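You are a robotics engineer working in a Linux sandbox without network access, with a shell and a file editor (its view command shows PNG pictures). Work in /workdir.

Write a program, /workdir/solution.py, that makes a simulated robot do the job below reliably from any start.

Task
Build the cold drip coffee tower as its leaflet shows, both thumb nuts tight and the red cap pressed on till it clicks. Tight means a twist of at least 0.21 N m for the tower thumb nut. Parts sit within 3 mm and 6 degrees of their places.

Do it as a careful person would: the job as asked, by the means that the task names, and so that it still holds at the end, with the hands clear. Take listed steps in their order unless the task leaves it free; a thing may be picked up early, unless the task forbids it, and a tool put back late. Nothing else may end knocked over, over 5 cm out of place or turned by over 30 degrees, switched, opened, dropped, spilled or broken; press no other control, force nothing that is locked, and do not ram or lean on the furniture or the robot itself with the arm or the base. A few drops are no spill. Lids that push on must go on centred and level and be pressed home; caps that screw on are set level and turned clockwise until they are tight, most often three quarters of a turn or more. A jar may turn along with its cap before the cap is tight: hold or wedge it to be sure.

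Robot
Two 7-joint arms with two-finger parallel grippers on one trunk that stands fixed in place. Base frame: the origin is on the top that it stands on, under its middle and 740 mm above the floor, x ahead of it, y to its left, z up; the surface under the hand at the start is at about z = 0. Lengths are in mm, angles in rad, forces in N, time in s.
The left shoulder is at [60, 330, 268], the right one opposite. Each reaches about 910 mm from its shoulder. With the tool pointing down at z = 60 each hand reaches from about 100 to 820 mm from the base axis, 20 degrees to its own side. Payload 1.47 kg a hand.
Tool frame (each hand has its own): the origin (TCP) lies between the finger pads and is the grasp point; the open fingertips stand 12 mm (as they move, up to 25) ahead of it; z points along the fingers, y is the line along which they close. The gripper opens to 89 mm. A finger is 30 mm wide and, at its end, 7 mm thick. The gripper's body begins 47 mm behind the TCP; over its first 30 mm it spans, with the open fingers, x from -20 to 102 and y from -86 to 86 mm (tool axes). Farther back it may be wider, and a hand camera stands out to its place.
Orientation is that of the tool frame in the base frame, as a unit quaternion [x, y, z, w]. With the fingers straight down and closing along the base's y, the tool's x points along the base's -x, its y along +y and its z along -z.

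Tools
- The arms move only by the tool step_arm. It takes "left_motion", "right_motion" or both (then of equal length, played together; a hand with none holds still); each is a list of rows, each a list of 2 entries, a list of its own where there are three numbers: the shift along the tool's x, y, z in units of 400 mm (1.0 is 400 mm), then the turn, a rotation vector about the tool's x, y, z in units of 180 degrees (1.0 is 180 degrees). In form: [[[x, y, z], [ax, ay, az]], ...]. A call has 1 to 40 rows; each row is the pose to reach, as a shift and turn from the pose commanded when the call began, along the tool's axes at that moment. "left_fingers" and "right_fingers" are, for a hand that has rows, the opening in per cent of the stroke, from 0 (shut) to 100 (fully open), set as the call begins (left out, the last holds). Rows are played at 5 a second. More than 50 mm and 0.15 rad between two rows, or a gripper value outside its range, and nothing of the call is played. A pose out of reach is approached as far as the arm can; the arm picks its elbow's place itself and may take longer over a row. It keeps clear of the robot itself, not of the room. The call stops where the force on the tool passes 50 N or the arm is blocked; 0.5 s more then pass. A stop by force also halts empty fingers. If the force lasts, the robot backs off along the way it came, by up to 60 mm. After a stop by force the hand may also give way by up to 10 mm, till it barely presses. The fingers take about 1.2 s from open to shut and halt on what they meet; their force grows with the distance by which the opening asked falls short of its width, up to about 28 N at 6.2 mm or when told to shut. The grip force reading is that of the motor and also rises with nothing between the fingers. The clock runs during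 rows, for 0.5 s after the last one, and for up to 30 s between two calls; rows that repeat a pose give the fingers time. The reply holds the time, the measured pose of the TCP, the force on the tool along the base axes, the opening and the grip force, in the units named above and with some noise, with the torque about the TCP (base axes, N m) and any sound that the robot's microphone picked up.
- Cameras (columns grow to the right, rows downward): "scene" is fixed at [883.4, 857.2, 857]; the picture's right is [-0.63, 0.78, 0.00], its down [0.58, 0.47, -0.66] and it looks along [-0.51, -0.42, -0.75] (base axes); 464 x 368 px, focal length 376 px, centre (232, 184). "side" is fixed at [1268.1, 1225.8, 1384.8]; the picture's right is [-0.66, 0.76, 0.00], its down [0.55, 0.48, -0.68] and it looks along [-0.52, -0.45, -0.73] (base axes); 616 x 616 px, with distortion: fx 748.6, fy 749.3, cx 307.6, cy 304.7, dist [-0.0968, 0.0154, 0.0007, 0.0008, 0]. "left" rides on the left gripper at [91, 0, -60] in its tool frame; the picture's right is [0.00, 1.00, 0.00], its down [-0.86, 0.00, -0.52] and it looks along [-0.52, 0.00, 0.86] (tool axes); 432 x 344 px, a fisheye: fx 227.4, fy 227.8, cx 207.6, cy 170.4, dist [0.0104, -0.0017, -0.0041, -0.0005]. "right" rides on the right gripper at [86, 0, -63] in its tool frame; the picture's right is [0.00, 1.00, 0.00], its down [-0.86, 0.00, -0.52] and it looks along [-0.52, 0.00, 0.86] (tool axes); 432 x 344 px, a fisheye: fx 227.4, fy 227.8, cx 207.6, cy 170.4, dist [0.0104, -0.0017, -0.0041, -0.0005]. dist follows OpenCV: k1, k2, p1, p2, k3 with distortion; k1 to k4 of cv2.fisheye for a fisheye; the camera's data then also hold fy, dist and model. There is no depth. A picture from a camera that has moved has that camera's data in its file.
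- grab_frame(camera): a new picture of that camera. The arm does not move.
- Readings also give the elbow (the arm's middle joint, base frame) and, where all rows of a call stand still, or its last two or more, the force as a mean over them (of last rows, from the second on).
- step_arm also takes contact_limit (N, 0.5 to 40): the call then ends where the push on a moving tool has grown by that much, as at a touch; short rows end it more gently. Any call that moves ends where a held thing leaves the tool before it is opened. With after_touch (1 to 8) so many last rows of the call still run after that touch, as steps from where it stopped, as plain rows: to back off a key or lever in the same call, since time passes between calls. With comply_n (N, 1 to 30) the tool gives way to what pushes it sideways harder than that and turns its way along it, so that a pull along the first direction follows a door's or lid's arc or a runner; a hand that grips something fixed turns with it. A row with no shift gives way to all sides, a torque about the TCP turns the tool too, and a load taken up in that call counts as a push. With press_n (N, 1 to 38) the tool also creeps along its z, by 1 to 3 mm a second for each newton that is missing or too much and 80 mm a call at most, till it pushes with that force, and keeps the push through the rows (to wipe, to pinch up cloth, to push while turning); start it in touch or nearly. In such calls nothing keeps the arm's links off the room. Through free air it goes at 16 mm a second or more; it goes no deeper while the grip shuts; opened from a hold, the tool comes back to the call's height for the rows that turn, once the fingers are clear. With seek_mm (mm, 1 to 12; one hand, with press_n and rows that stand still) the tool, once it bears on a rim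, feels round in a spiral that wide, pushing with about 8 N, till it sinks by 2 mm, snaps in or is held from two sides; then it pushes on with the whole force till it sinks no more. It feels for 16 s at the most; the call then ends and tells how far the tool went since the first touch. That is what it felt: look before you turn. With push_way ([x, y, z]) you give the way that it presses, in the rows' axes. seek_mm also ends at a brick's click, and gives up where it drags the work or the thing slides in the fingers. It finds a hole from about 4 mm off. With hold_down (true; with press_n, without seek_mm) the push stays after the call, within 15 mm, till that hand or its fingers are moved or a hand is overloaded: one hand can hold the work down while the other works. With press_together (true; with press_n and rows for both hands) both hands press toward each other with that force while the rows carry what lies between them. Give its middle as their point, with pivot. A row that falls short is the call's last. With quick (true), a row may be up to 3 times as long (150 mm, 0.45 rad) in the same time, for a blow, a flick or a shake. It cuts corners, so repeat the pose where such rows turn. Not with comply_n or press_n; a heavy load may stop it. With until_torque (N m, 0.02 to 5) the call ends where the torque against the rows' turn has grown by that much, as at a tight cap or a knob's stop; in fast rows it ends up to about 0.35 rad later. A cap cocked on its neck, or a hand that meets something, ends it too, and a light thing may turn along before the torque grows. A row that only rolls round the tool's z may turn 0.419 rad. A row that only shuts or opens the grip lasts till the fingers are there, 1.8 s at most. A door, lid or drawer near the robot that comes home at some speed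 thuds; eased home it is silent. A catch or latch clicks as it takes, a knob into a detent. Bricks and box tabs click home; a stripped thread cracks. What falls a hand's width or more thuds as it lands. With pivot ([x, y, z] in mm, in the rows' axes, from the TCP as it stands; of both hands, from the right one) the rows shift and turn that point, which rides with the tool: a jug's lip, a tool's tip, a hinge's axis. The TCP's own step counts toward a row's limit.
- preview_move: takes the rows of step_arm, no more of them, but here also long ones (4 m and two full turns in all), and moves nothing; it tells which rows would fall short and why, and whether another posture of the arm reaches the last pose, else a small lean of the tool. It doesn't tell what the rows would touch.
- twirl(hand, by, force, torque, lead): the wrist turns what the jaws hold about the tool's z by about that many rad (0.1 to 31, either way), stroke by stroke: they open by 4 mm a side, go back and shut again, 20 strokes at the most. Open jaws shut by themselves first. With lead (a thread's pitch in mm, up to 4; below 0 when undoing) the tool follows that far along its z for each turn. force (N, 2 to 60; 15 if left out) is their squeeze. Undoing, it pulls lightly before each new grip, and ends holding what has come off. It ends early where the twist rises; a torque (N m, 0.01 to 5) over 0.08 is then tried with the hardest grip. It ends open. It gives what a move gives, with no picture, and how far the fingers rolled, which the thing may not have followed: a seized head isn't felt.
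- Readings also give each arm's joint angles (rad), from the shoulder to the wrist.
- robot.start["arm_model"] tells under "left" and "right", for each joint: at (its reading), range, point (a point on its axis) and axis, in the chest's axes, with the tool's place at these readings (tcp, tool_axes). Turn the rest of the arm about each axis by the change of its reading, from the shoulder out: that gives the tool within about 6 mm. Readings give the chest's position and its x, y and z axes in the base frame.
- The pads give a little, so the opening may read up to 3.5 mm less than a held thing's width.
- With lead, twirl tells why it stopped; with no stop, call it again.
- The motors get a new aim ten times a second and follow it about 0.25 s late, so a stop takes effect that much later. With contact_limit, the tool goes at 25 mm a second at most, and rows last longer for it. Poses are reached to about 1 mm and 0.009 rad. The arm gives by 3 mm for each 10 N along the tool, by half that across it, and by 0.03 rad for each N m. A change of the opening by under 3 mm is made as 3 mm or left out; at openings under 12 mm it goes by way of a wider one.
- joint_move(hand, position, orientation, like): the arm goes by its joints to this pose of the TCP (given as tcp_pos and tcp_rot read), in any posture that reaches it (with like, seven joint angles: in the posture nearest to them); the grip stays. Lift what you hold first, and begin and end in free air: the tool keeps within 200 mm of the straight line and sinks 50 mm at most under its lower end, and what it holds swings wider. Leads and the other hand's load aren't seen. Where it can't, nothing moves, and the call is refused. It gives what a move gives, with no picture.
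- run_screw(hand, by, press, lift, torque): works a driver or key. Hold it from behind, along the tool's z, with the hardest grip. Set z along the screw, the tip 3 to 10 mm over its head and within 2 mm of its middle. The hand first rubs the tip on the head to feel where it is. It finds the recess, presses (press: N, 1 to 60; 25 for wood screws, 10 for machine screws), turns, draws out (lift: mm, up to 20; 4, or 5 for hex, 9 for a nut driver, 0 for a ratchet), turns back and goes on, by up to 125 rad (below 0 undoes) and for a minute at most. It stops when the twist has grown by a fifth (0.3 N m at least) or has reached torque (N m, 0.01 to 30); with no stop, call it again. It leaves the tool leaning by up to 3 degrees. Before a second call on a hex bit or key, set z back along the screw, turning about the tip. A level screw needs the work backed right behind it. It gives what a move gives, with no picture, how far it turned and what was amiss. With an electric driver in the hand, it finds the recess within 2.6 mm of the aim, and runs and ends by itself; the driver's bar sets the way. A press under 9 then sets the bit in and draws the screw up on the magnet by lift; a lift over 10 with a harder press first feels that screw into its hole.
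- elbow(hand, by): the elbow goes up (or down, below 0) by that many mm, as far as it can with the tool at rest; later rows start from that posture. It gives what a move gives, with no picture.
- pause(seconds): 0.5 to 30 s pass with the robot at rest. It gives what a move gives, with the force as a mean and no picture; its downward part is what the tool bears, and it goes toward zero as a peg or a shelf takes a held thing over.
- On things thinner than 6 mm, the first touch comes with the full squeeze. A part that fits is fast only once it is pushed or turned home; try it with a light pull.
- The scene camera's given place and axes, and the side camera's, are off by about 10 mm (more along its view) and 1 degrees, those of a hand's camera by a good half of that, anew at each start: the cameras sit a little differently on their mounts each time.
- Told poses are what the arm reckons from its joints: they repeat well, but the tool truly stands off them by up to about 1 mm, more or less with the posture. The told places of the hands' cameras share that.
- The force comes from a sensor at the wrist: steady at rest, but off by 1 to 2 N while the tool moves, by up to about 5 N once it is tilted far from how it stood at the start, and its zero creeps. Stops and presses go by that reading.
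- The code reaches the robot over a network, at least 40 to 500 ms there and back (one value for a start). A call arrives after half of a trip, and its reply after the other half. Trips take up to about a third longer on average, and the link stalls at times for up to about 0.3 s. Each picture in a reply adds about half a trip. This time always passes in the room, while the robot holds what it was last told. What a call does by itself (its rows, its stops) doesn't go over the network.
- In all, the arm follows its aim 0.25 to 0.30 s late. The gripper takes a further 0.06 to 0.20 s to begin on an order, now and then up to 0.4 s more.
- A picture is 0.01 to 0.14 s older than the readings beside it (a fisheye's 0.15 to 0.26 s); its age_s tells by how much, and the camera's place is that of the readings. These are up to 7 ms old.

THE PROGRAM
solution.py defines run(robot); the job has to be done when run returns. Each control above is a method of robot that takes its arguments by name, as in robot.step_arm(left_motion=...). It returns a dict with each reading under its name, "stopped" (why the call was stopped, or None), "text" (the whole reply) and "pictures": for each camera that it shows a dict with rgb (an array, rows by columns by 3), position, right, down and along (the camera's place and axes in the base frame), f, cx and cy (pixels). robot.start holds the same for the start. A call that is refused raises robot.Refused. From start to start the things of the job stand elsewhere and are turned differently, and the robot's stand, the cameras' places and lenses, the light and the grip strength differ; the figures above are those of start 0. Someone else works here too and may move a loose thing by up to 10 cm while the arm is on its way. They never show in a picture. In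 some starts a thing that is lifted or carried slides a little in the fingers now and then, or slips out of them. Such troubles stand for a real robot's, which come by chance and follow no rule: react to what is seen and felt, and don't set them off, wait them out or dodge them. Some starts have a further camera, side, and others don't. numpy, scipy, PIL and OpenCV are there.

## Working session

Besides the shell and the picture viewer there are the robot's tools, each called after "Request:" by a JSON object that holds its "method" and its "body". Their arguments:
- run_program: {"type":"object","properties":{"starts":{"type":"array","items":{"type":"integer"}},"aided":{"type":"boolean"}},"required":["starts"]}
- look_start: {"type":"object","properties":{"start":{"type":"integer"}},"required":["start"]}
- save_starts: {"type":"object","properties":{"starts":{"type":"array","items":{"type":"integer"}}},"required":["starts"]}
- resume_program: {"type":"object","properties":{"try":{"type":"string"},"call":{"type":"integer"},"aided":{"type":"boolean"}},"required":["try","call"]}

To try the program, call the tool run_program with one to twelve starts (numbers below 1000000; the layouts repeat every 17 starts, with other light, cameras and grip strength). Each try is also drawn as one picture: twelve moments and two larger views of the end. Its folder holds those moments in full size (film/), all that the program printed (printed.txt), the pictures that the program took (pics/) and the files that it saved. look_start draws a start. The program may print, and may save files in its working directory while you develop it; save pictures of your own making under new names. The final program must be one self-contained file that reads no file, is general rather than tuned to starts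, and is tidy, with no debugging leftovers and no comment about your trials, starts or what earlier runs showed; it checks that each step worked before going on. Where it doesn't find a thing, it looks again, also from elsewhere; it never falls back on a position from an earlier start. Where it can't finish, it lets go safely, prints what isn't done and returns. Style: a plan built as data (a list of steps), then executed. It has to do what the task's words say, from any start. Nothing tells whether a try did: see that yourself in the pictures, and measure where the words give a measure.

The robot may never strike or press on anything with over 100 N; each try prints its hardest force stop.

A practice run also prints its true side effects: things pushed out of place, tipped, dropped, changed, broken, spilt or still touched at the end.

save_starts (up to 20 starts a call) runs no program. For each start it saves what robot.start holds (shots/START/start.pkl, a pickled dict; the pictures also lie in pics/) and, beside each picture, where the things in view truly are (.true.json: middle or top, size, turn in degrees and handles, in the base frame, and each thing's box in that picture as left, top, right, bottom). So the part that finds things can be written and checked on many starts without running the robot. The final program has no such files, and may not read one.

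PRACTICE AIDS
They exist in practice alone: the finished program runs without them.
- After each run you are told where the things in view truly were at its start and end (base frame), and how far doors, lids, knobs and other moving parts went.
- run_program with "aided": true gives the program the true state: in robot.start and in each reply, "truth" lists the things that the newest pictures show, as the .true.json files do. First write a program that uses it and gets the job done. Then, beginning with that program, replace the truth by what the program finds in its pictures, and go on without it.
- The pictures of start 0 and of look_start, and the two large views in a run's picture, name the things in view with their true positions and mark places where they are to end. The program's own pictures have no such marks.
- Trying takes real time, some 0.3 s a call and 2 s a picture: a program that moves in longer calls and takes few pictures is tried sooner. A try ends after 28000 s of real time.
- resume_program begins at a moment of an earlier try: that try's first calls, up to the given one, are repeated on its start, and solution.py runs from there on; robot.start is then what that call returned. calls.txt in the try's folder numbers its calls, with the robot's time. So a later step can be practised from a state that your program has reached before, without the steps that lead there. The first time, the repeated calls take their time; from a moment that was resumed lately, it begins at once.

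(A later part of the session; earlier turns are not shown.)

```bash
cd /workdir/dev; ls -la . src; wc -l src/*
```

```text
.:
total 8696
drwxr-xr-x 5 agent agent    4096 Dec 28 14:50 .
drwxr-xr-x 8 agent agent    4096 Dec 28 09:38 ..
-rw-r--r-- 1 agent agent     637 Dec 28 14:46 S.py
-rw-r--r-- 1 agent agent    1731 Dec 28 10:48 basefit.py
-rw-r--r-- 1 agent agent     793 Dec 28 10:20 cal14.py
-rw-r--r-- 1 agent agent    2420 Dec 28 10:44 cal2.py
-rw-r--r-- 1 agent agent    2059 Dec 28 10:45 cal3.py
-rw-r--r-- 1 agent agent    1949 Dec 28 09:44 cam0.py
-rw-r--r-- 1 agent agent    2521 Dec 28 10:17 carve.py
-rw-r--r-- 1 agent agent    1847 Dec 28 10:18 carve2.py
-rw-r--r-- 1 agent agent    1763 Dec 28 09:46 col0.py
-rw-r--r-- 1 agent agent    3203 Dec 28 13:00 col1.py
-rw-r--r-- 1 agent agent 8552127 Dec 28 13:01 colours.pkl
-rw-r--r-- 1 agent agent     600 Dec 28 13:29 devrun.py
-rw-r--r-- 1 agent agent    2964 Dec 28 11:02 exp1.py
-rw-r--r-- 1 agent agent    2354 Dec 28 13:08 f1.py
-rw-r--r-- 1 agent agent    2576 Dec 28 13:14 f2.py
-rw-r--r-- 1 agent agent    4521 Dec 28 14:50 fake.py
-rw-r--r-- 1 agent agent    1031 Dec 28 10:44 fing.py
-rw-r--r-- 1 agent agent    1155 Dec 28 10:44 fing2.py
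-rw-r--r-- 1 agent agent     602 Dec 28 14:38 inhand.py
drwxr-xr-x 2 agent agent    4096 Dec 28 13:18 lay
-rw-r--r-- 1 agent agent    1120 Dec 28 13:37 lg.py
-rw-r--r-- 1 agent agent    2526 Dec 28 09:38 lib0.py
-rw-r--r-- 1 agent agent     278 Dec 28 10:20 m14.pkl
-rw-r--r-- 1 agent agent     278 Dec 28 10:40 m14b.pkl
-rw-r--r-- 1 agent agent     278 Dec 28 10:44 m14c.pkl
-rw-r--r-- 1 agent agent     297 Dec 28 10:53 mk.py
-rw-r--r-- 1 agent agent     838 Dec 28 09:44 mont.py
-rw-r--r-- 1 agent agent    3165 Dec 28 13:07 o1.txt
-rw-r--r-- 1 agent agent    2775 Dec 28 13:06 o2.txt
drwxr-xr-x 3 agent agent    4096 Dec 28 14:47 old
-rw-r--r-- 1 agent agent    1041 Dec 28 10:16 ov.py
-rwxr-xr-x 1 agent agent     402 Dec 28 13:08 par.sh
-rw-r--r-- 1 agent agent    9237 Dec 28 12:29 probe_build.py
-rw-r--r-- 1 agent agent    1561 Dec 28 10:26 probe_jm.py
-rw-r--r-- 1 agent agent     814 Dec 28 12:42 probe_survey.py
-rw-r--r-- 1 agent agent    1159 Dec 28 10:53 rec.py
-rw-r--r-- 1 agent agent     858 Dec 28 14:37 rp.py
-rw-r--r-- 1 agent agent    1082 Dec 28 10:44 shp.py
-rw-r--r-- 1 agent agent    3168 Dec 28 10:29 shpfit.py
-rw-r--r-- 1 agent agent    1250 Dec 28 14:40 slips.py
-rw-r--r-- 1 agent agent   88773 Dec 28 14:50 sol.py
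drwxr-xr-x 2 agent agent    4096 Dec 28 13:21 src
-rw-r--r-- 1 agent agent     991 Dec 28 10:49 t1.py
-rw-r--r-- 1 agent agent    1208 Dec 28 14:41 t10.py
-rw-r--r-- 1 agent agent     873 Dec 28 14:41 t11.py
-rw-r--r-- 1 agent agent     560 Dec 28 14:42 t12.py
-rw-r--r-- 1 agent agent     722 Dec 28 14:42 t13.py
-rw-r--r-- 1 agent agent    1177 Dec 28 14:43 t14.py
-rw-r--r-- 1 agent agent     516 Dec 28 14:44 t15.py
-rw-r--r-- 1 agent agent     850 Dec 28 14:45 t16.py
-rw-r--r-- 1 agent agent    1226 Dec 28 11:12 t2.py
-rw-r--r-- 1 agent agent     810 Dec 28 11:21 t3.py
-rw-r--r-- 1 agent agent     723 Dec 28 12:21 t4.py
-rw-r--r-- 1 agent agent     303 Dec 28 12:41 t5.py
-rw-r--r-- 1 agent agent     531 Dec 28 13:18 t6.py
-rw-r--r-- 1 agent agent     854 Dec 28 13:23 t7.py
-rw-r--r-- 1 agent agent     259 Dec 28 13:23 t8.py
-rw-r--r-- 1 agent agent     461 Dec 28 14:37 t9.py
-rw-r--r-- 1 agent agent    1013 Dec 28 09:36 truth.py
-rw-r--r-- 1 agent agent    2718 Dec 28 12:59 viz.py

src:
total 116
drwxr-xr-x 2 agent agent  4096 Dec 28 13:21 .
drwxr-xr-x 5 agent agent  4096 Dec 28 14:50 ..
-rw-r--r-- 1 agent agent  3264 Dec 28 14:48 00_head.py
-rw-r--r-- 1 agent agent  8009 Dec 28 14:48 10_kin.py
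-rw-r--r-- 1 agent agent  8601 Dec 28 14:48 20_shapes.py
-rw-r--r-- 1 agent agent 10334 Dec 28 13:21 30_see.py
-rw-r--r-- 1 agent agent  8912 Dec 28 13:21 35_find.py
-rw-r--r-- 1 agent agent  7068 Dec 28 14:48 40_space.py
-rw-r--r-- 1 agent agent  5749 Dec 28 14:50 50_arm.py
-rw-r--r-- 1 agent agent  9556 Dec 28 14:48 55_bench.py
-rw-r--r-- 1 agent agent  6941 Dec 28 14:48 60_scout.py
-rw-r--r-- 1 agent agent 13575 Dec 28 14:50 70_build.py
-rw-r--r-- 1 agent agent  6764 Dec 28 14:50 80_plan.py
  114 src/00_head.py
  158 src/10_kin.py
  161 src/20_shapes.py
  221 src/30_see.py
  166 src/35_find.py
  149 src/40_space.py
  133 src/50_arm.py
  188 src/55_bench.py
  141 src/60_scout.py
  278 src/70_build.py
  160 src/80_plan.py
 1869 total
```

```bash
cd /workdir/dev; cat src/00_head.py src/10_kin.py src/20_shapes.py
```

```text
"""Builds the cold drip coffee tower of the leaflet with a two-armed robot.

Lengths are in mm, angles in rad, forces in N; places are in the base frame unless said otherwise.
"""
import copy
import functools
import itertools
from dataclasses import dataclass, field, replace

import cv2
import numpy as np
from scipy.spatial.transform import Rotation

HANDS = ("left", "right")
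UP = np.array([0.0, 0.0, 1.0])


class Trouble(Exception):
    """A step did not go as planned."""


class Slip(Trouble):
    """The held part has left the fingers."""


# ---------------------------------------------------------------- geometry

def unit(v):
    return v / np.maximum(np.linalg.norm(v, axis=-1, keepdims=True), 1e-12)


def wrap(angle, period=2 * np.pi):
    return (angle + period / 2) % period - period / 2


def heading(angle):
    return np.array([np.cos(angle), np.sin(angle), 0.0])


def turn(vector):
    return Rotation.from_rotvec(vector).as_matrix()


def turn_of(matrix):
    return Rotation.from_matrix(matrix).as_rotvec()


def spin(axis, angles):
    """Rotation matrices about one axis for an array of angles."""
    k = np.cross(np.eye(3), axis)
    angles = np.asarray(angles, float)[..., None, None]
    return np.eye(3) + np.sin(angles) * k + (1 - np.cos(angles)) * (k @ k)


def angle_about(axis, a, b):
    """The angle that turns a into b about axis."""
    along = (a * axis).sum(-1) * (b * axis).sum(-1)
    return np.arctan2((np.cross(a, b) * axis).sum(-1), (a * b).sum(-1) - along)


@dataclass(frozen=True)
class Pose:
    p: np.ndarray
    R: np.ndarray = field(default_factory=lambda: np.eye(3))

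    def __matmul__(self, other):
        return Pose(self.p + self.R @ other.p, self.R @ other.R)

    def __call__(self, points):
        return np.asarray(points) @ self.R.T + self.p

    def inv(self):
        return Pose(-self.R.T @ self.p, self.R.T)

    def shifted(self, by):
        return Pose(self.p + by, self.R)

    def raised(self, dz):
        return self.shifted(dz * UP)

    def toward(self, other, share):
        return Pose(self.p + share * (other.p - self.p), self.R @ turn(share * turn_of(self.R.T @ other.R)))

    @property
    def yaw(self):
        return np.arctan2(self.R[1, 0], self.R[0, 0])

    @property
    def tilt(self):
        return np.arccos(np.clip(self.R[2, 2], -1, 1))


ORIGIN = Pose(np.zeros(3))


def stepped(poses, step):
    """Poses that follow the first one along straight lines through the others, no more than a step apart."""
    lengths = [max(np.linalg.norm(b.p - a.p) / step, np.linalg.norm(turn_of(a.R.T @ b.R)) / 0.13) + 1e-6
               for a, b in zip(poses, poses[1:])]
    marks = np.r_[0, np.cumsum(lengths)]
    places = np.interp(np.linspace(0, marks[-1], int(marks[-1]) + 2)[1:], marks, np.arange(len(poses)))
    legs = np.minimum(places.astype(int), len(poses) - 2)
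    return [poses[k].toward(poses[k + 1], place - k) for k, place in zip(legs, places)]


def upright(x, y, z=0.0, yaw=0.0):
    return Pose(np.array([x, y, z], float), spin(UP, yaw))


def fingers_down(yaw, pitch=0.0):
    """Tool axes with the camera's side toward yaw, pitched about the closing line."""
    return spin(UP, yaw) @ np.diag([1.0, -1.0, -1.0]) @ spin(np.array([0.0, 1.0, 0.0]), pitch)


# ---------------------------------------------------------------- the robot's shape

WIDEST = 88.8
SWIVELS = np.array([0] + [side * size for size in (.12, .26, .42, .6, .8, 1, 1.2, 1.4, 1.6, 1.85) for side in (1, -1)])

# Balls (x, y, z, radius) that cover the left arm's links, from the shoulder, with all joints at zero.
LINK_BALLS = {
    0: [(0, 0, -55, 50), (0, 8, 0, 54)],
    1: [(0, -72, 0, 54), (0, -82, 55, 48), (0, -72, 112, 52), (0, -12, 125, 56), (0, 0, 190, 48)],
    2: [(8, -5, 235, 50), (30, -15, 270, 52), (52, -22, 293, 52)],
    3: [(52, 55, 293, 50), (17, 60, 330, 48), (-15, 45, 375, 50), (-25, 5, 411, 48), (-25, 0, 456, 42)],
    4: [(-25, 5, 501, 44), (-25, 38, 541, 44), (-25, 60, 586, 38), (-25, 55, 635, 42)],
    5: [(-25, -5, 635, 46), (-62, 0, 640, 46), (-101, 0, 650, 48), (-101, 0, 701, 42)],
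}


def fingertip(opening):
    """How far the fingertips stand ahead of the TCP at this opening."""
    return np.sqrt(55.0 ** 2 - (opening / 2 - 8.94) ** 2) - 30.04


def finger_balls(opening):
    tip, half = fingertip(opening), opening / 2
    knuckle = np.array([np.interp(opening, [0, 25, 62, 89], v) for v in ([47, 59, 74, 83], [-42, -45, -56, -68])])
    root = np.array([half + 13, tip - 45])
    balls = [(x, half + 3.5, tip - dz, 3.5) for x in (-12.5, -4, 4, 12.5) for dz in (3.5, 9)]
    balls += [(x, half + 6.5, tip - dz, 6.5) for x in (-9.5, 0, 9.5) for dz in (17, 28, 39)]
    balls += [(0, *(root + share * (knuckle - root)), 10) for share in (0.2, 0.6, 1)]
    return np.array([(x, side * y, z, r) for x, y, z, r in balls for side in (-1, 1)])


PALM_BALLS = np.array(
    [(x, side * y, z, r) for side in (-1, 1) for x, y, z, r in
     [(-13, 44, -55, 8), (21, 44, -55, 8), (4, 28, -71, 25), (2, 22, -100, 32), (0, 12, -130, 39), (0, 12, -160, 40)]]
    + [(4, 0, -71, 25), (-45, 0, -92, 22), (-45, 0, -111, 22),
       (45, 0, -118, 9), (58, 0, -110, 9), (71, 0, -101, 9), (92, 0, -80, 27)], float)


def hand_balls(opening):
    return np.vstack([finger_balls(opening), PALM_BALLS])


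class Chain:
    """Kinematics of one arm, with the three shoulder axes meeting in a point."""

    def __init__(self, model, chest):
        points, axes = np.array(model["point"]), unit(np.array(model["axis"]))
        tool = Pose(np.array(model["tcp"]), Rotation.from_matrix(np.array(model["tool_axes"]).T).as_matrix())
        for j in range(6, -1, -1):
            back = spin(axes[j], -model["at"][j])
            undo = Pose(points[j] - back @ points[j], back)
            points[j + 1:], axes[j + 1:], tool = undo(points[j + 1:]), axes[j + 1:] @ back.T, undo @ tool
        self.points, self.axes, self.tool = chest(points), axes @ chest.R.T, chest @ tool
        self.low, self.high = np.array(model["range"]).T
        self.shoulder, self.elbow, self.wrist = self.points[[1, 3, 5]]
        mirror = [1, np.sign(self.shoulder[1]), 1, 1]
        self.links = {j: np.array(b) * mirror + [*self.shoulder, 0] for j, b in LINK_BALLS.items()}

    def frames(self, q):
        """Rotation and shift of every link and of the tool, for rows of joint angles."""
        R, t, out = np.eye(3)[None], np.zeros((1, 3)), []
        for j in range(7):
            step = spin(self.axes[j], q[:, j])
            t = t + (R @ (self.points[j] - step @ self.points[j])[..., None])[..., 0]
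            R = R @ step
            out.append((R, t))
        return out + [(R @ self.tool.R, t + R @ self.tool.p)]

    def pose(self, q):
        R, t = self.frames(np.asarray(q, float)[None])[-1]
        return Pose(t[0], R[0])

    def balls(self, q, hand):
        """Balls of the links and balls of the hand (given in tool axes), for rows of joint angles."""
        frames = self.frames(q)

        def carried(balls, R, t):
            centres = balls[:, :3] @ R.transpose(0, 2, 1) + t[:, None]
            return np.concatenate([centres, np.broadcast_to(balls[:, 3:], (*centres.shape[:2], 1))], 2)

        return np.concatenate([carried(b, *frames[j]) for j, b in self.links.items()], 1), carried(hand, *frames[-1])

    def apart(self, a, b):
        """How far the elbow, the forearm and the hand stand from each other at most, in two postures or rows of them."""
        a, b = (np.concatenate(self.balls(np.atleast_2d(q), PALM_BALLS[-1:]), 1)[:, 6:] for q in (a, b))
        return np.linalg.norm(a - b, axis=2).max(1).squeeze()

    def solve(self, pose, swivels=SWIVELS):
        """Elbow-up postures for a tool pose and, for each, how far its wrist is swung out of the arm's plane."""
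        a, rest = self.axes, self.tool.inv()
        whole = pose @ rest
        roll = whole.R @ a[6]
        inward = (self.shoulder - pose.p) * [1, 1, 0]
        inward -= UP * (inward @ roll) / roll[2] if abs(roll[2]) > 0.2 else 0
        q7 = wrap(angle_about(roll, inward, whole.R @ (self.wrist - self.points[6])) + swivels)
        undo = spin(a[6], -q7)
        R6 = whole.R @ undo
        reach = whole(self.points[6] + undo @ (self.wrist - self.points[6])) - self.shoulder
        span = np.linalg.norm(reach, axis=1)

        upper, fore = self.shoulder - self.elbow, self.wrist - self.elbow
        lu, lf = np.linalg.norm(upper), np.linalg.norm(fore)
        cosine = (lu ** 2 + lf ** 2 - span ** 2) / (2 * lu * lf)
        q4 = (angle_about(a[3], fore, upper) - np.arccos(np.clip(cosine, -1, 1))) % (2 * np.pi)
        R4 = spin(a[3], q4)
        reach0, axis0 = unit(R4 @ fore - upper), R4 @ a[4]

        e1, hinge = unit(reach), R6 @ a[5]
        along, lean = (reach0 * axis0).sum(1), (hinge * e1).sum(1)
        e2 = unit(hinge - lean[:, None] * e1)
        across = -along * lean / np.sqrt(np.maximum(1 - lean ** 2, 1e-9))
        left_over = 1 - along ** 2 - across ** 2
        e3 = np.cross(e1, e2)
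        e3 *= -np.sign(along * e3[:, 2])[:, None]
        axis = along[:, None] * e1 + across[:, None] * e2 + np.sqrt(np.maximum(left_over, 0))[:, None] * e3

        def triad(u, v):
            n = unit(np.cross(u, v))
            return np.stack([u, n, np.cross(u, n)], 2)

        R3 = triad(e1, axis) @ triad(reach0, axis0).transpose(0, 2, 1)
        R56 = (R3 @ R4).transpose(0, 2, 1) @ R6
        q5 = angle_about(a[4], a[5], R56 @ a[5])
        q6 = angle_about(a[5], a[6], (spin(a[4], -q5) @ R56) @ a[6])
        q6 = wrap(q6 - (self.low[5] + self.high[5]) / 2) + (self.low[5] + self.high[5]) / 2
        postures, limb = [], R3 @ a[2]
        for side in (1, -1):
            q2 = side * np.arccos(np.clip(limb @ a[2], -1, 1))
            R2 = spin(a[1], q2)
            q1 = angle_about(a[0], R2 @ a[2], limb)
            q3 = angle_about(a[2], a[1], (spin(a[0], q1) @ R2).transpose(0, 2, 1) @ R3 @ a[1])
            postures.append(np.stack([q1, q2, q3, q4, q5, q6, q7], 1))
        q = np.vstack(postures)
        fine = np.tile((np.abs(cosine) < 1) & (left_over > 0), 2) & (self.slack(q) > 0) & (q[:, 5] > 0.15)
        return q[fine], np.tile(swivels, 2)[fine]

    def slack(self, q):
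        """The least distance of a joint from the ends of its range."""
        return np.minimum(q - self.low, self.high - q).min(-1)

    def follow(self, q, poses):
        """The postures that least joint motions give along a run of tool poses, as far as these are in reach."""
        q, out = np.array(q, float), []
        for pose in poses:
            for _ in range(3):
                frames = self.frames(q[None])
                R, t = frames[-1][0][0], frames[-1][1][0]
                axes = np.array([frames[j][0][0] @ self.axes[j] for j in range(7)])
                points = np.array([frames[j][0][0] @ self.points[j] + frames[j][1][0] for j in range(7)])
                jacobian = np.vstack([np.cross(axes, t - points).T / 300, axes.T])
                miss = np.r_[(pose.p - t) / 300, turn_of(pose.R @ R.T)]
                q = q + jacobian.T @ np.linalg.solve(jacobian @ jacobian.T + 1e-4 * np.eye(6), miss)
            if np.linalg.norm(miss) > 0.003:
                break
            out.append(q)
        return np.array(out).reshape(-1, 7)


# ---------------------------------------------------------------- the parts' shapes

POST = 70.0
CREASE, OUTLINE, BAND = 0, 1, 2


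@dataclass
class Shape:
    """Solids that hide things and the edges that show in a picture, in a part's own axes."""
    tubes: list = field(default_factory=list)     # x, bottom, top, bore radius, outer radius
    boxes: list = field(default_factory=list)     # low corner, high corner
    rims: list = field(default_factory=list)      # x, height, radius, +1 outer or -1 inner, +1 top or -1 bottom
    flanks: list = field(default_factory=list)    # x, bottom, top, bottom radius, top radius
    lines: list = field(default_factory=list)     # from, to, outward normal, +1 top or -1 bottom
    bands: list = field(default_factory=list)     # height, radius of a thin white ring

    def __add__(self, other):
        return Shape(*(a + b for a, b in zip(vars(self).values(), vars(other).values())))


def lathe(*steps, x=0.0):
    """A turned part from its steps, lowest first: bottom, top, bottom radius, top radius, bore radius."""
    shape = Shape()
    for k, (z0, z1, r0, r1, bore) in enumerate(steps):
        below, above = steps[k - 1] if k else None, steps[k + 1] if k + 1 < len(steps) else None
        cuts = np.linspace(0, 1, 2 if r0 == r1 else 5)
        for a, b in zip(cuts, cuts[1:]):
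            shape.tubes.append((x, z0 + a * (z1 - z0), z0 + b * (z1 - z0), bore, min(r0 + s * (r1 - r0) for s in (a, b))))
        shape.flanks.append((x, z0, z1, r0, r1))
        if below is None or below[3] < r0:
            shape.rims.append((x, z0, r0, 1, -1))
        if above is None or above[2] < r1 or (r0 == r1 and above[3] < r1):
            shape.rims.append((x, z1, r1, 1, 1))
        if bore and (above is None or above[4] > bore):
            shape.rims.append((x, z1, bore, -1, 1))
        if bore and below is None:
            shape.rims.append((x, z0, bore, -1, -1))
    return shape


def slab(x0, x1, half, z0, z1, ends=True):
    shape = Shape(boxes=[((x0, -half, z0), (x1, half, z1))])
    for z, face in ((z0, -1), (z1, 1)):
        shape.lines += [((x0, s * half, z), (x1, s * half, z), (0, s, 0), face) for s in (-1, 1)]
        if ends:
            shape.lines += [((x, -half, z), (x, half, z), (s, 0, 0), face) for x, s in ((x0, -1), (x1, 1))]
    return shape


def post(x):
    return lathe((19, 107, 7.9, 7.9, 0), (107, 212.5, 3.85, 3.85, 0), x=x)


def shelf_arm(side):
    x0, x1 = sorted((side * 34, side * 60))
    return lathe((0, 11.7, 14, 14, 4.7), x=side * POST) + slab(x0, x1, 11, 0, 11.7, ends=False)


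SHAPES = {
    "base": slab(-100, 100, 55.1, 0.5, 18.6) + lathe((19, 24.2, 34.1, 34.1, 30.05)) + post(-POST) + post(POST),
    "posts": lathe((160, 212.5, 3.85, 3.85, 0), x=-POST) + lathe((160, 212.5, 3.85, 3.85, 0), x=POST),
    "shelf": lathe((0, 11.7, 37, 37, 25.2)) + shelf_arm(-1) + shelf_arm(1),
    "carafe": lathe((0, 44, 29, 29, 0), (44, 57, 29, 23, 0), (57, 63, 23, 23, 0), (63, 66, 24.5, 24.5, 22))
    + Shape(bands=[(z, 29.1) for z in (13, 25.3, 37.5)]),
    "cup": lathe((0, 6, 24.2, 24.2, 0), (6, 26, 24.2, 24.2, 21), (26, 29.3, 29.2, 29.2, 21), (29.3, 54, 24.2, 24.2, 21)),
    "sieve": lathe((0, 4, 19.7, 19.7, 0), (4, 50, 3.8, 3.8, 0), (50, 64, 5.6, 5.6, 0)),
    "spreader": lathe((0, 5, 19, 19, 8.4), (5, 8.6, 26, 26, 8.4), (8.6, 15, 26, 26, 25.7)),
    "sleeve": lathe((0, 2.5, 11, 11, 4.7), (2.5, 63.5, 8.1, 8.1, 4.7), (63.5, 66, 11, 11, 4.7)),
    "nut": lathe((0, 5.7, 8, 8, 4.2), (5.7, 15, 15.1, 15.1, 4.2)),
    "jar": lathe((0, 3, 24.3, 24.3, 0), (3, 7, 24.3, 24.3, 15), (7, 18, 24.3, 24.3, 20), (18, 68, 29.2, 29.2, 26.2))
    + Shape(bands=[(z, 29.3) for z in (32, 44, 56)]),
    "valve": lathe((0, 6, 13.8, 13.8, 0), (6, 18, 13.8, 3.9, 0), (18, 80, 3.9, 3.9, 0), (80, 88, 2.1, 2.1, 0)),
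    "lid": lathe((0, 7, 24.5, 24.5, 5.2), (7, 16, 29, 29, 5.2)),
    "cap": lathe((0, 15.3, 10.7, 10.7, 0)),
    "leaflet": Shape(boxes=[((-210, 0.48 * z - 96, z), (210, 96 - 0.2 * z, z + 26.5)) for z in np.arange(10) * 26.5]),
}

BOLD_PARTS = ["base", "shelf", "shelf", "carafe", "cup", "spreader", "lid"]
FINE_PARTS = ["jar", "sieve", "sleeve", "sleeve", "valve", "nut", "nut", "cap"]

# Edges of the wide-open fingers that stand out against the table in their own camera's picture.
FINGER_EDGES = Shape(lines=[
    (np.multiply(a, [1, side, 1]), np.multiply(b, [1, side, 1]), np.zeros(3), -1) for side in (-1, 1) for a, b in
    [((15, 46.6, 10.6), (15, 49.6, 10.6)), ((-11, 44.95, 10.6), (11, 44.95, 10.6)),
     ((-14.55, 44.9, 7), (-14.55, 44.9, -22)), ((8.4, 58.5, -3), (8.4, 58.5, -18))]])


def hand_shape(opening):
    """What of the hand stands in its camera's way, a little enlarged."""
    tip, half = fingertip(opening), opening / 2
    boxes = [((-40, -60, -120), (33, 60, -45))]
    for side in (-1, 1):
        for inner, outer, z0, z1, x in ((-0.5, 9, tip - 12, tip + 1.5, 17), (-0.5, 15, tip - 42, tip - 10, 17.5),
                                        (1, 30, tip - 60, tip - 34, 17), (10, 56, -75, tip - 44, 12)):
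            y0, y1 = sorted((side * (half + inner), side * (half + outer)))
            boxes.append(((-x, y0, z0), (x, y1, z1)))
    return Shape(boxes=boxes)


def blocked(shape, points, eye):
    """Which of the points (in the shape's axes) the shape hides from the eye."""
    ray = unit(eye - points)
    ray = np.where(np.abs(ray) < 1e-6, 1e-6, ray)
    reach = np.linalg.norm(eye - points, axis=1)[:, None]
    hidden = np.zeros(len(points), bool)
    if shape.tubes:
        x, z0, z1, bore, outer = np.array(shape.tubes).T
        ends = [(z - points[:, 2:]) / ray[:, 2:] for z in (z0 + 0.15, z1 - 0.15)]
        t0, t1 = np.maximum(np.minimum(*ends), 0), np.minimum(np.maximum(*ends), reach)
        px, py, dx, dy = points[:, :1] - x, points[:, 1:2], ray[:, :1], ray[:, 1:2]
        nearest = np.clip(-(px * dx + py * dy) / (dx ** 2 + dy ** 2), t0, t1)
        near, a, b = (np.hypot(px + t * dx, py + t * dy) for t in (nearest, t0, t1))
        hidden |= ((t0 < t1) & (near < outer - 0.15) & (np.maximum(a, b) > bore + 0.15 * (bore > 0))).any(1)
    for low, high in shape.boxes:
        ends = [(corner - points) / ray for corner in (np.add(low, 0.15), np.subtract(high, 0.15))]
        hidden |= np.maximum(np.minimum(*ends).max(1), 0) < np.minimum(np.maximum(*ends).min(1), reach[:, 0])
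    return hidden


def edge_points(shape, eye, spacing):
    """Points on a shape's edges: place, direction, edge number and sort (CREASE, OUTLINE or BAND)."""
    found = []

    def add(points, along, sort):
        found.append((points, np.broadcast_to(along, points.shape), np.full(len(points), len(found)),
                      np.broadcast_to(sort, len(points)).astype(int)))

    def circle(radius):
        angles = np.linspace(0, 2 * np.pi, max(12, int(2 * np.pi * radius / spacing)), endpoint=False)
        return np.stack([np.cos(angles), np.sin(angles), 0 * angles], 1)

    def stretch(a, b):
        count = max(1, int(np.linalg.norm(b - a) / spacing))
        return a + (np.arange(count)[:, None] + 0.5) / count * (b - a), unit(b - a)

    for x, z, radius, outer, face in shape.rims:
        radial = circle(radius)
        points = [x, 0, z] + radius * radial
        add(points, np.cross(UP, radial), (outer * (radial * (eye - points)).sum(1) > 0) != (face * (eye[2] - z) > 0))
    for z, radius in shape.bands:
        radial = circle(radius)
        radial = radial[(unit(eye - z * UP - radius * radial) * radial).sum(1) > 0.25]
        add(z * UP + radius * radial, np.cross(UP, radial), BAND)
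    for x, z0, z1, r0, r1 in shape.flanks:
        off = eye - [x, 0, z0]
        cosine = (r0 + (r1 - r0) / (z1 - z0) * off[2]) / max(np.hypot(*off[:2]), 1e-6)
        for side in (-1, 1):
            radial = heading(np.arctan2(off[1], off[0]) + side * np.arccos(np.clip(cosine, -1, 1)))
            points, along = stretch([x, 0, z0] + r0 * radial, [x, 0, z1] + r1 * radial)
            add(points if abs(cosine) < 0.95 else points[:0], along, OUTLINE)
    for a, b, normal, face in shape.lines:
        points, along = stretch(np.array(a, float), np.array(b, float))
        add(points, along, (np.dot(normal, eye - a) > 0) != (face * (eye[2] - a[2]) > 0))
    points, along, number, sort = (np.concatenate(column) for column in zip(*found))
    keep = np.ones(len(points), bool)
    for low, high in shape.boxes:
        keep &= ~((points > np.add(low, [0.3, 0.3, -0.1])) & (points < np.subtract(high, [0.3, 0.3, -0.1]))).all(1) \
            | (points[:, 2] > high[2] + 0.1)
    return points[keep], along[keep], number[keep], sort[keep]
```

```bash
cd /workdir/dev; cat src/30_see.py src/35_find.py
```

```text
# ---------------------------------------------------------------- pictures and edge fitting

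@dataclass(eq=False)
class Thing:
    kind: str
    pose: Pose

    @property
    def shape(self):
        return SHAPES[self.kind]


@dataclass(eq=False)
class Mount:
    """How a camera sits on its hand, as told and as found, and the colour that it gives the table top."""
    told: Pose
    pose: Pose
    paint: np.ndarray = None


def told_pose(picture):
    axes = np.stack([picture[key] for key in ("right", "down", "along")], 1)
    return Pose(np.array(picture["position"], float), Rotation.from_matrix(axes).as_matrix())


class View:
    """A picture; pose is that of the hand that carries the camera, and opening that of its fingers."""

    def __init__(self, picture, mount, pose=ORIGIN, opening=None):
        self.mount, self.pose, self.opening = mount, pose, opening
        self.lens = {key: value for key, value in picture.items() if key != "rgb"}
        self.rgb = np.asarray(picture["rgb"], np.float32)
        self.size = np.array(self.rgb.shape[1::-1])
        mix = np.array([[0.33, 1.1, 0.7], [0.45, -1.1, 0.7], [0.22, 0.0, -1.4]], np.float32)
        self.tones = cv2.GaussianBlur(self.rgb @ mix / np.percentile(self.rgb, 70), (0, 0), 0.6)

    @property
    def camera(self):
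        return self.pose @ self.mount.pose

    def project(self, points):
        x, y, z = np.moveaxis(self.camera.inv()(points), -1, 0)
        lens, k = self.lens, self.lens.get("dist", np.zeros(5))
        if lens.get("model") == "fisheye":
            r = np.hypot(x, y) + 1e-9
            theta = np.arctan2(r, z)
            scale = theta * np.polyval([*k[3::-1], 1], theta ** 2) / r
            u, v = x * scale, y * scale
            wild = theta > 1.06
        else:
            x, y = x / np.maximum(z, 1), y / np.maximum(z, 1)
            r2 = x ** 2 + y ** 2
            scale = np.polyval([k[4], k[1], k[0], 1], r2)
            u = x * scale + 2 * k[2] * x * y + k[3] * (r2 + 2 * x ** 2)
            v = y * scale + 2 * k[3] * x * y + k[2] * (r2 + 2 * y ** 2)
            wild = r2 > 2.5
        return np.stack([lens["f"] * u + lens["cx"] + 1e4 * wild, lens.get("fy", lens["f"]) * v + lens["cy"]], -1)

    def inside(self, pixels, border=2):
        return ((pixels >= border) & (pixels <= self.size - 1 - border)).all(-1)

    def hidden(self, points, things):
        eye = self.camera.p
        solids = [(thing.shape, thing.pose) for thing in things]
        if self.opening is not None:
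            solids.append((hand_shape(self.opening), self.pose))
        hidden = np.zeros(len(points), bool)
        for shape, pose in solids:
            back = pose.inv()
            hidden |= blocked(shape, back(points), back(eye))
        return hidden


def sample(image, pixels, smooth=cv2.INTER_LINEAR):
    flat = pixels.reshape(-1, 2).astype(np.float32)
    padded = np.resize(flat, (len(flat) // 1024 + 1, 1024, 2))
    values = cv2.remap(image, padded, None, smooth, borderMode=cv2.BORDER_REPLICATE)
    return values.reshape(-1, *image.shape[2:])[:len(flat)].reshape(*pixels.shape[:-1], *image.shape[2:])


@dataclass
class Edges:
    """The visible edge points of one thing in one view, and where the picture shows them."""
    view: View
    thing: Thing
    points: np.ndarray
    normals: np.ndarray
    numbers: np.ndarray
    sorts: np.ndarray
    found: np.ndarray = None
    weights: np.ndarray = None

    def pixels(self, shift=0.0):
        return self.view.project(self.thing.pose(self.points) + shift)

    def contrast(self, pixels):
        def tones(across):
            return sample(self.view.tones, pixels + across * self.normals)

        step = np.linalg.norm(tones(0.7) - tones(-0.7), axis=-1)
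        if not (self.sorts == BAND).any():
            return step
        ridge = 2 * tones(0)[..., 0] - tones(1.5)[..., 0] - tones(-1.5)[..., 0]
        return np.where(self.sorts == BAND, np.maximum(ridge, 0), step)

    def search(self, span):
        """Finds, across each edge point, the nearest clear step in the picture."""
        pixels, offsets = self.pixels(), np.arange(-span - 0.5, span + 0.6, 0.5)
        steps = self.contrast(pixels + offsets[:, None, None] * self.normals)
        before, middle, after = steps[:-2], steps[1:-1], steps[2:]
        merit = middle * ((middle > before) & (middle >= after)) / (1 + (offsets[1:-1, None] / (0.6 * span)) ** 2)
        best, each = merit.argmax(0), np.arange(len(pixels))
        before, middle, after = before[best, each], middle[best, each], after[best, each]
        offset = offsets[1:-1][best] + 0.25 * (after - before) / np.maximum(2 * middle - before - after, 1e-6)
        self.found = pixels + np.clip(offset, -span, span)[:, None] * self.normals
        self.weights = (merit[best, each] > 0) * middle ** 2 / (middle ** 2 + 0.08 ** 2) * np.where(self.sorts, 1, 0.5)
        return self

    def misses(self, shift=0.0):
        return ((self.pixels(shift) - self.found) * self.normals).sum(-1)


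def edges_of(view, thing, others=(), every=2.0):
    eye = thing.pose.inv()(view.camera.p)
    points, along, numbers, sorts = edge_points(thing.shape, eye, every * np.linalg.norm(eye) / view.lens["f"])
    placed = thing.pose(points)
    pixels = view.project(placed)
    run = view.project(thing.pose(points + 0.5 * along)) - pixels
    keep = view.inside(pixels, 4)
    keep[keep] = ~view.hidden(placed[keep], [thing, *(other for other in others if other is not thing)])
    return Edges(view, thing, points[keep], unit(run[keep, ::-1] * [1, -1]), numbers[keep], sorts[keep])


def nudged(pose, step):
    """A pose shifted along, and turned about, its own axes."""
    return pose @ Pose(np.asarray(step[:3], float), turn(step[3:]))


def adjust(edges, spreads, homes, cut):
    """One robust least-squares step. spreads: how far the pose of each thing, mount or view may stray from home."""
    slots = {key: np.arange(6 * k, 6 * k + 6) for k, key in enumerate(spreads)}
    prior = 1 / np.maximum(np.concatenate(list(spreads.values())), 1e-6) ** 2
    strays = [homes[key].inv() @ key.pose for key in spreads]
    normal, pull = np.diag(prior), prior * np.concatenate([np.r_[s.p, turn_of(s.R)] for s in strays])
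    for e in edges:
        miss, placed = e.misses(), e.thing.pose(e.points)
        slope = (e.misses(0.05 * np.eye(3)[:, None]) - miss).T / 0.05
        movers = [(key, frame, sign) for key, frame, sign in
                  ((e.thing, e.thing.pose, 1), (e.view.mount, e.view.camera, -1), (e.view, e.view.pose, -1)) if key in slots]
        jacobian = np.hstack([sign * np.hstack([slope @ frame.R, np.cross(placed - frame.p, slope) @ frame.R])
                              for _, frame, sign in movers])
        slot = np.concatenate([slots[key] for key, _, _ in movers])
        weight = e.weights * np.maximum(1 - (miss / cut) ** 2, 0) ** 2 / 1.5 ** 2
        normal[np.ix_(slot, slot)] += jacobian.T @ (weight[:, None] * jacobian)
        pull[slot] += jacobian.T @ (weight * miss)
    step = -np.linalg.solve(normal, pull)
    for key, slot in slots.items():
        key.pose = nudged(key.pose, step[slot])
    return normal


def fit(pairs, spreads, others=(), spans=(4, 2.5, 1.5, 1.5), homes=None):
    """Moves things (and camera mounts) until their edges lie on those of the pictures; pairs are (view, thing)."""
    homes = {key: key.pose for key in spreads} | (homes or {})
    for span in spans:
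        edges = [e.search(span) for e in (edges_of(view, thing, others) for view, thing in pairs) if len(e.points) > 5]
        for cut in (1.5 * span, span, 0.8 * span):
            adjust(edges, spreads, homes, cut)
    return edges


def agreement(edges):
    """The share of a fitted thing's edges that the pictures bear out."""
    borne = [e.weights * np.exp(-(e.misses() / 0.8) ** 2) for e in edges]
    return sum(b.sum() for b in borne) / (sum(np.where(e.sorts, 1, 0.5).sum() for e in edges) + 5)


def finger_edges(views, blur=0.01):
    """The edges of the open fingers, on a picture made of the lightest background that the views have."""
    rgb = cv2.GaussianBlur(np.max([view.rgb for view in views if view.opening > WIDEST - 1], 0), (0, 0), blur)
    view = View(views[0].lens | {"rgb": rgb}, views[0].mount)
    points, along, numbers, _ = edge_points(FINGER_EDGES, view.camera.p, 0.5)
    run = view.project(points + 0.5 * along) - view.project(points)
    return Edges(view, Thing("fingers", ORIGIN), points, unit(run[:, ::-1] * [1, -1]), numbers, np.full(len(points), OUTLINE))


def standing(thing, stray):
    """How far a thing that stands on the table may stray from its pose in a fit."""
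    return np.array([stray, stray, 0.3, 0, 0, stray / 100 * (thing.kind in ("base", "shelf"))])


MOUNT_SPREAD = np.array([6, 6, 12, 0.012, 0.012, 0.012])


def place_camera(views):
    """Finds roughly how a camera sits on its hand, from where it shows the open fingers."""
    mount = views[0].mount
    edges = finger_edges(views, 2.5)
    across, along = np.arange(-16.0, 17, 2), np.arange(-36.0, 37, 2)
    shifts = np.array(list(itertools.product(across, across, along))) @ mount.pose.R.T
    merit = [edges.contrast(edges.pixels(-some[:, None])).sum(1) for some in np.array_split(shifts, 12)]
    mount.pose = mount.pose.shifted(shifts[np.concatenate(merit).argmax()])
    for span in (5, 3):
        edges = [finger_edges(views).search(span)]
        for cut in (1.5 * span, span, 0.8 * span):
            adjust(edges, {mount: MOUNT_SPREAD * [1, 1, 1, 0.2, 0.2, 0.2]}, {mount: mount.told}, cut)


def calibrate(views, things, spans=(4, 2.5, 1.5, 1.5)):
    """Refines a camera's mount and the things' places together, from the open fingers and from several sides."""
    mount = views[0].mount
    spreads = {thing: standing(thing, 30) for thing in things} | {view: np.repeat([0.4, 0.0012], 3) for view in views}
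    homes = {key: key.pose for key in spreads} | {mount: mount.told}
    for span in spans:
        edges = [edges_of(view, thing, things) for view in views for thing in things
                 if np.linalg.norm(thing.pose.p - view.camera.p) < 750]
        edges = [e.search(span) for e in edges + [finger_edges(views)] if len(e.points) > 10]
        for cut in (1.5 * span, span, 0.8 * span):
            adjust(edges, spreads | {mount: MOUNT_SPREAD}, homes, cut)


# ---------------------------------------------------------------- finding things on the table

# Lightness, warmth and greenness (logarithms, against the table top nearby): their means and their spreads.
WOOD = [((-0.75, 0.72, -0.065), (0.17, 0.14, 0.03))]
BRASS = [((-0.35, 0.72, 0.13), (0.22, 0.1, 0.025))]
COLOURS = {
    "table": [((-0.02, 0, 0), (0.09, 0.022, 0.01))],
    "leaflet": [((0.1, 0.33, 0), (0.2, 0.06, 0.02))],
    "base": WOOD,
    "shelf": WOOD,
    "carafe": [((-0.7, 0.85, -0.06), (0.15, 0.3, 0.05)), ((-0.77, 1.22, 0.16), (0.1, 0.12, 0.05))],
    "cup": [((-0.05, 0.23, -0.01), (0.33, 0.04, 0.012))],
    "sieve": [((-0.05, 0.17, -0.02), (0.12, 0.03, 0.01))],
    "spreader": [((-1.0, 0.16, -0.02), (0.15, 0.09, 0.015))],
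    "sleeve": BRASS,
    "nut": BRASS,
    "jar": [((-0.23, 0.03, 0.05), (0.16, 0.06, 0.015))],
    "valve": BRASS,
    "lid": [((-0.15, 0.82, 0.06), (0.08, 0.06, 0.02))],
    "cap": [((-0.58, 0.96, -0.38), (0.18, 0.2, 0.06))],
}
ANY_COLOUR = 0.25


def log_colours(rgb):
    r, g, b = np.moveaxis(np.log(cv2.GaussianBlur(rgb, (0, 0), 0.7) + 12), 2, 0)
    return np.stack([(r + g + b) / 3, r - b, g - (r + b) / 2], 2)


def off_hue(colours, paint):
    return np.hypot(colours[..., 1] - paint[1], 2 * (colours[..., 2] - paint[2]))


def table_paint(views):
    """The table top's colour in one camera's pictures: that of the bluest large and light patch."""
    colours = np.vstack([log_colours(view.rgb)[::3, ::3].reshape(-1, 3) for view in views])
    colours = colours[colours[:, 0] > np.percentile(colours[:, 0], 90) - 0.6]
    paint = np.median(colours[colours[:, 1] < np.percentile(colours[:, 1], 6)], 0)
    for _ in range(6):
        paint = colours[off_hue(colours, paint) < 0.05].mean(0)
    return paint


def against_table(view):
    """A picture's colours less that of the table top nearby, which takes out light, shade and colour cast."""
    colours, paint = log_colours(view.rgb), view.mount.paint
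    alike = (off_hue(colours, paint) < 0.07) & (colours[..., 0] > paint[0] - 0.8)
    alike = cv2.erode(alike.astype(np.float32), np.ones((3, 3)))[..., None]
    sums = cv2.GaussianBlur(np.dstack([colours * alike, alike]), (0, 0), 20)
    return (colours - (sums[..., :3] + 0.01 * paint) / (sums[..., 3:] + 0.01)).astype(np.float32)


def likelihood(colours, kind):
    total = 0
    for mean, spread in COLOURS[kind]:
        covariance = np.diag(np.square(spread)) + 0.28 ** 2 * np.outer(mean, mean)
        whiten = np.linalg.cholesky(np.linalg.inv(2 * covariance)).T
        off = cv2.transform(colours, np.column_stack([whiten, -whiten @ mean]))
        total += np.exp(-cv2.transform(off ** 2, np.ones((1, 3)))) / np.float32(np.linalg.det(2 * np.pi * covariance) ** 0.5)
    return total


@functools.cache
def pieces(kind):
    """Sets of points whose convex hulls make up a shape."""
    ring = np.array([heading(a) for a in np.arange(13) * np.pi / 6])
    found = [np.array(list(itertools.product(*zip(*box)))) for box in SHAPES[kind].boxes]
    for x, z0, z1, bore, radius in SHAPES[kind].tubes:
        rings = np.array([[x, 0, z] + r * ring for z in (z0, z1) for r in (bore, radius)])
        found += [rings[:, k:k + 2].reshape(-1, 3) for k in range(12)] if kind == "shelf" and not x else [np.vstack(rings[1::2])]
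    return found


class Chart:
    """Pictures laid onto a square of the table's plane, and what they tell of the things there."""

    def __init__(self, views, centre, reach, cell):
        steps = np.arange(-reach, reach, cell)
        self.views, self.cell = views, cell
        self.ground = np.stack([*np.meshgrid(centre[0] + steps, centre[1] + steps), np.zeros((len(steps),) * 2)], 2)
        self.weights, self.colours = [], []
        for view in views:
            pixels, eye = view.project(self.ground), view.camera.p
            seen = view.inside(pixels)
            seen[seen] = ~view.hidden(self.ground[seen], [])
            self.colours.append(cv2.remap(against_table(view), np.float32(pixels), None, cv2.INTER_LINEAR))
            self.weights.append(np.float32(seen * eye[2] * (cell * view.lens["f"]) ** 2
                                           / np.linalg.norm(self.ground - eye, axis=2) ** 3))
        self.table = [likelihood(colours, "table") for colours in self.colours]
        self.bare = np.any([(weight > 0.003 * cell ** 2) & (table > 4 * ANY_COLOUR)
                            for weight, table in zip(self.weights, self.table)], 0)

    def layers(self, kind):
        """For each picture and cell, in pixels: the evidence for a kind less that for the table, that for it, and all."""
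        owns = [likelihood(colours, kind) for colours in self.colours]
        return [cv2.merge([(own - table) * weight / (own + table + ANY_COLOUR), own * weight / (own + table + ANY_COLOUR), weight])
                for own, table, weight in zip(owns, self.table, self.weights)]

    def index(self, point):
        """Column and row of the cell at a point."""
        return np.round((point[..., :2] - self.ground[0, 0, :2]) / self.cell).astype(int)

    def shadow(self, view, thing, border):
        """The cells that a thing hides in a picture, as a mask, and the mask's first column and row."""
        eye, parts = view.camera.p, pieces(thing.kind)
        corners = thing.pose(np.vstack(parts))
        cast = eye + (corners - eye) * (eye[2] / np.maximum(eye[2] - corners[:, 2:], 0.3 * eye[2]))
        low = self.index(cast.min(0)) - border
        size = self.index(cast.max(0)) + border + 1 - low
        fine = np.zeros(3 * size[::-1], np.uint8)
        cast = np.int32(3 * ((cast[:, :2] - self.ground[0, 0, :2]) / self.cell - low) + 1.5)
        for points in np.split(cast, np.cumsum([len(part) for part in parts])[:-1]):
            cv2.fillConvexPoly(fine, cv2.convexHull(points), 255)
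        return cv2.resize(fine, tuple(size), interpolation=cv2.INTER_AREA) / np.float32(255), low

    def explain(self, thing):
        """Takes what a known thing hides out of further searches."""
        for view, weight in zip(self.views, self.weights):
            mask, low = self.shadow(view, thing, 2)
            weight *= 1 - window(cv2.dilate(mask, np.ones((3, 3))), -low, weight.shape)

    def match(self, thing, layers, span):
        """Slides a thing's outline over the pictures; gives its best score (1 at most) and its pose there."""
        slide, rim = round(span / self.cell), max(3, round(10 / self.cell))
        sums = np.zeros((4, 2 * slide + 1, 2 * slide + 1), np.float32)
        for view, layer in zip(self.views, layers):
            if window(layer, self.index(thing.pose.p) - slide, sums.shape[1:])[..., 2].any():
                mask, low = self.shadow(view, thing, rim + 1)
                ring = cv2.dilate(mask, np.ones((2 * rim + 1,) * 2)) - cv2.dilate(mask, np.ones((3, 3)))
                gain, own, weight = cv2.split(window(layer, low - slide, np.add(mask.shape, 2 * slide)))
                sums += [cv2.matchTemplate(*pair, cv2.TM_CCORR)
                         for pair in ((gain, mask), (weight, mask), (own, ring), (weight, ring))]
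        gain, area, spill, around = sums
        score = gain / np.maximum(area + 15, 0.6 * area.max()) - spill / (around + 1)
        best = np.unravel_index(score.argmax(), score.shape)
        return score[best], thing.pose.shifted(self.cell * np.array([best[1] - slide, best[0] - slide, 0]))

    def search(self, kind, stances, allowed, count):
        """The likeliest places of a kind among the allowed cells: (score, thing). stances: its poses at the origin."""
        layers = self.layers(kind)
        size = np.ptp(stances[0](np.vstack(pieces(kind))), axis=0)[:2].mean()
        _, own, weight = cv2.split(sum(layers))
        own = own / (weight + 0.002 * self.cell ** 2) * allowed * cv2.dilate(np.float32(~self.bare), np.ones((3, 3)))
        near, far = (cv2.GaussianBlur(own, (0, 0), share * size / self.cell) for share in (0.25, 0.7))
        heat, span = near - far, 15 + 0.4 * size
        found = []
        while len(found) < count and heat.max() > 0.02:
            seed = self.ground[np.unravel_index(heat.argmax(), heat.shape)]
            score, pose = max((self.match(Thing(kind, stance.shifted(seed)), layers, span) for stance in stances),
                              key=lambda trial: trial[0])
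            for place in (seed, pose.p):
                heat[np.linalg.norm(self.ground - place, axis=2) < 10 + 0.6 * size] = 0
            found.append((score, Thing(kind, pose)))
        return found


def window(image, low, shape):
    """A part of an image from a column and row on, with zeros where it reaches beyond the image."""
    shift = np.float32([[1, 0, -low[0]], [0, 1, -low[1]]])
    return cv2.warpAffine(image, shift, (int(shape[1]), int(shape[0])), flags=cv2.INTER_NEAREST)


def turned(period, count):
    return [upright(0, 0, 0, period * k / count) for k in range(count)]
```

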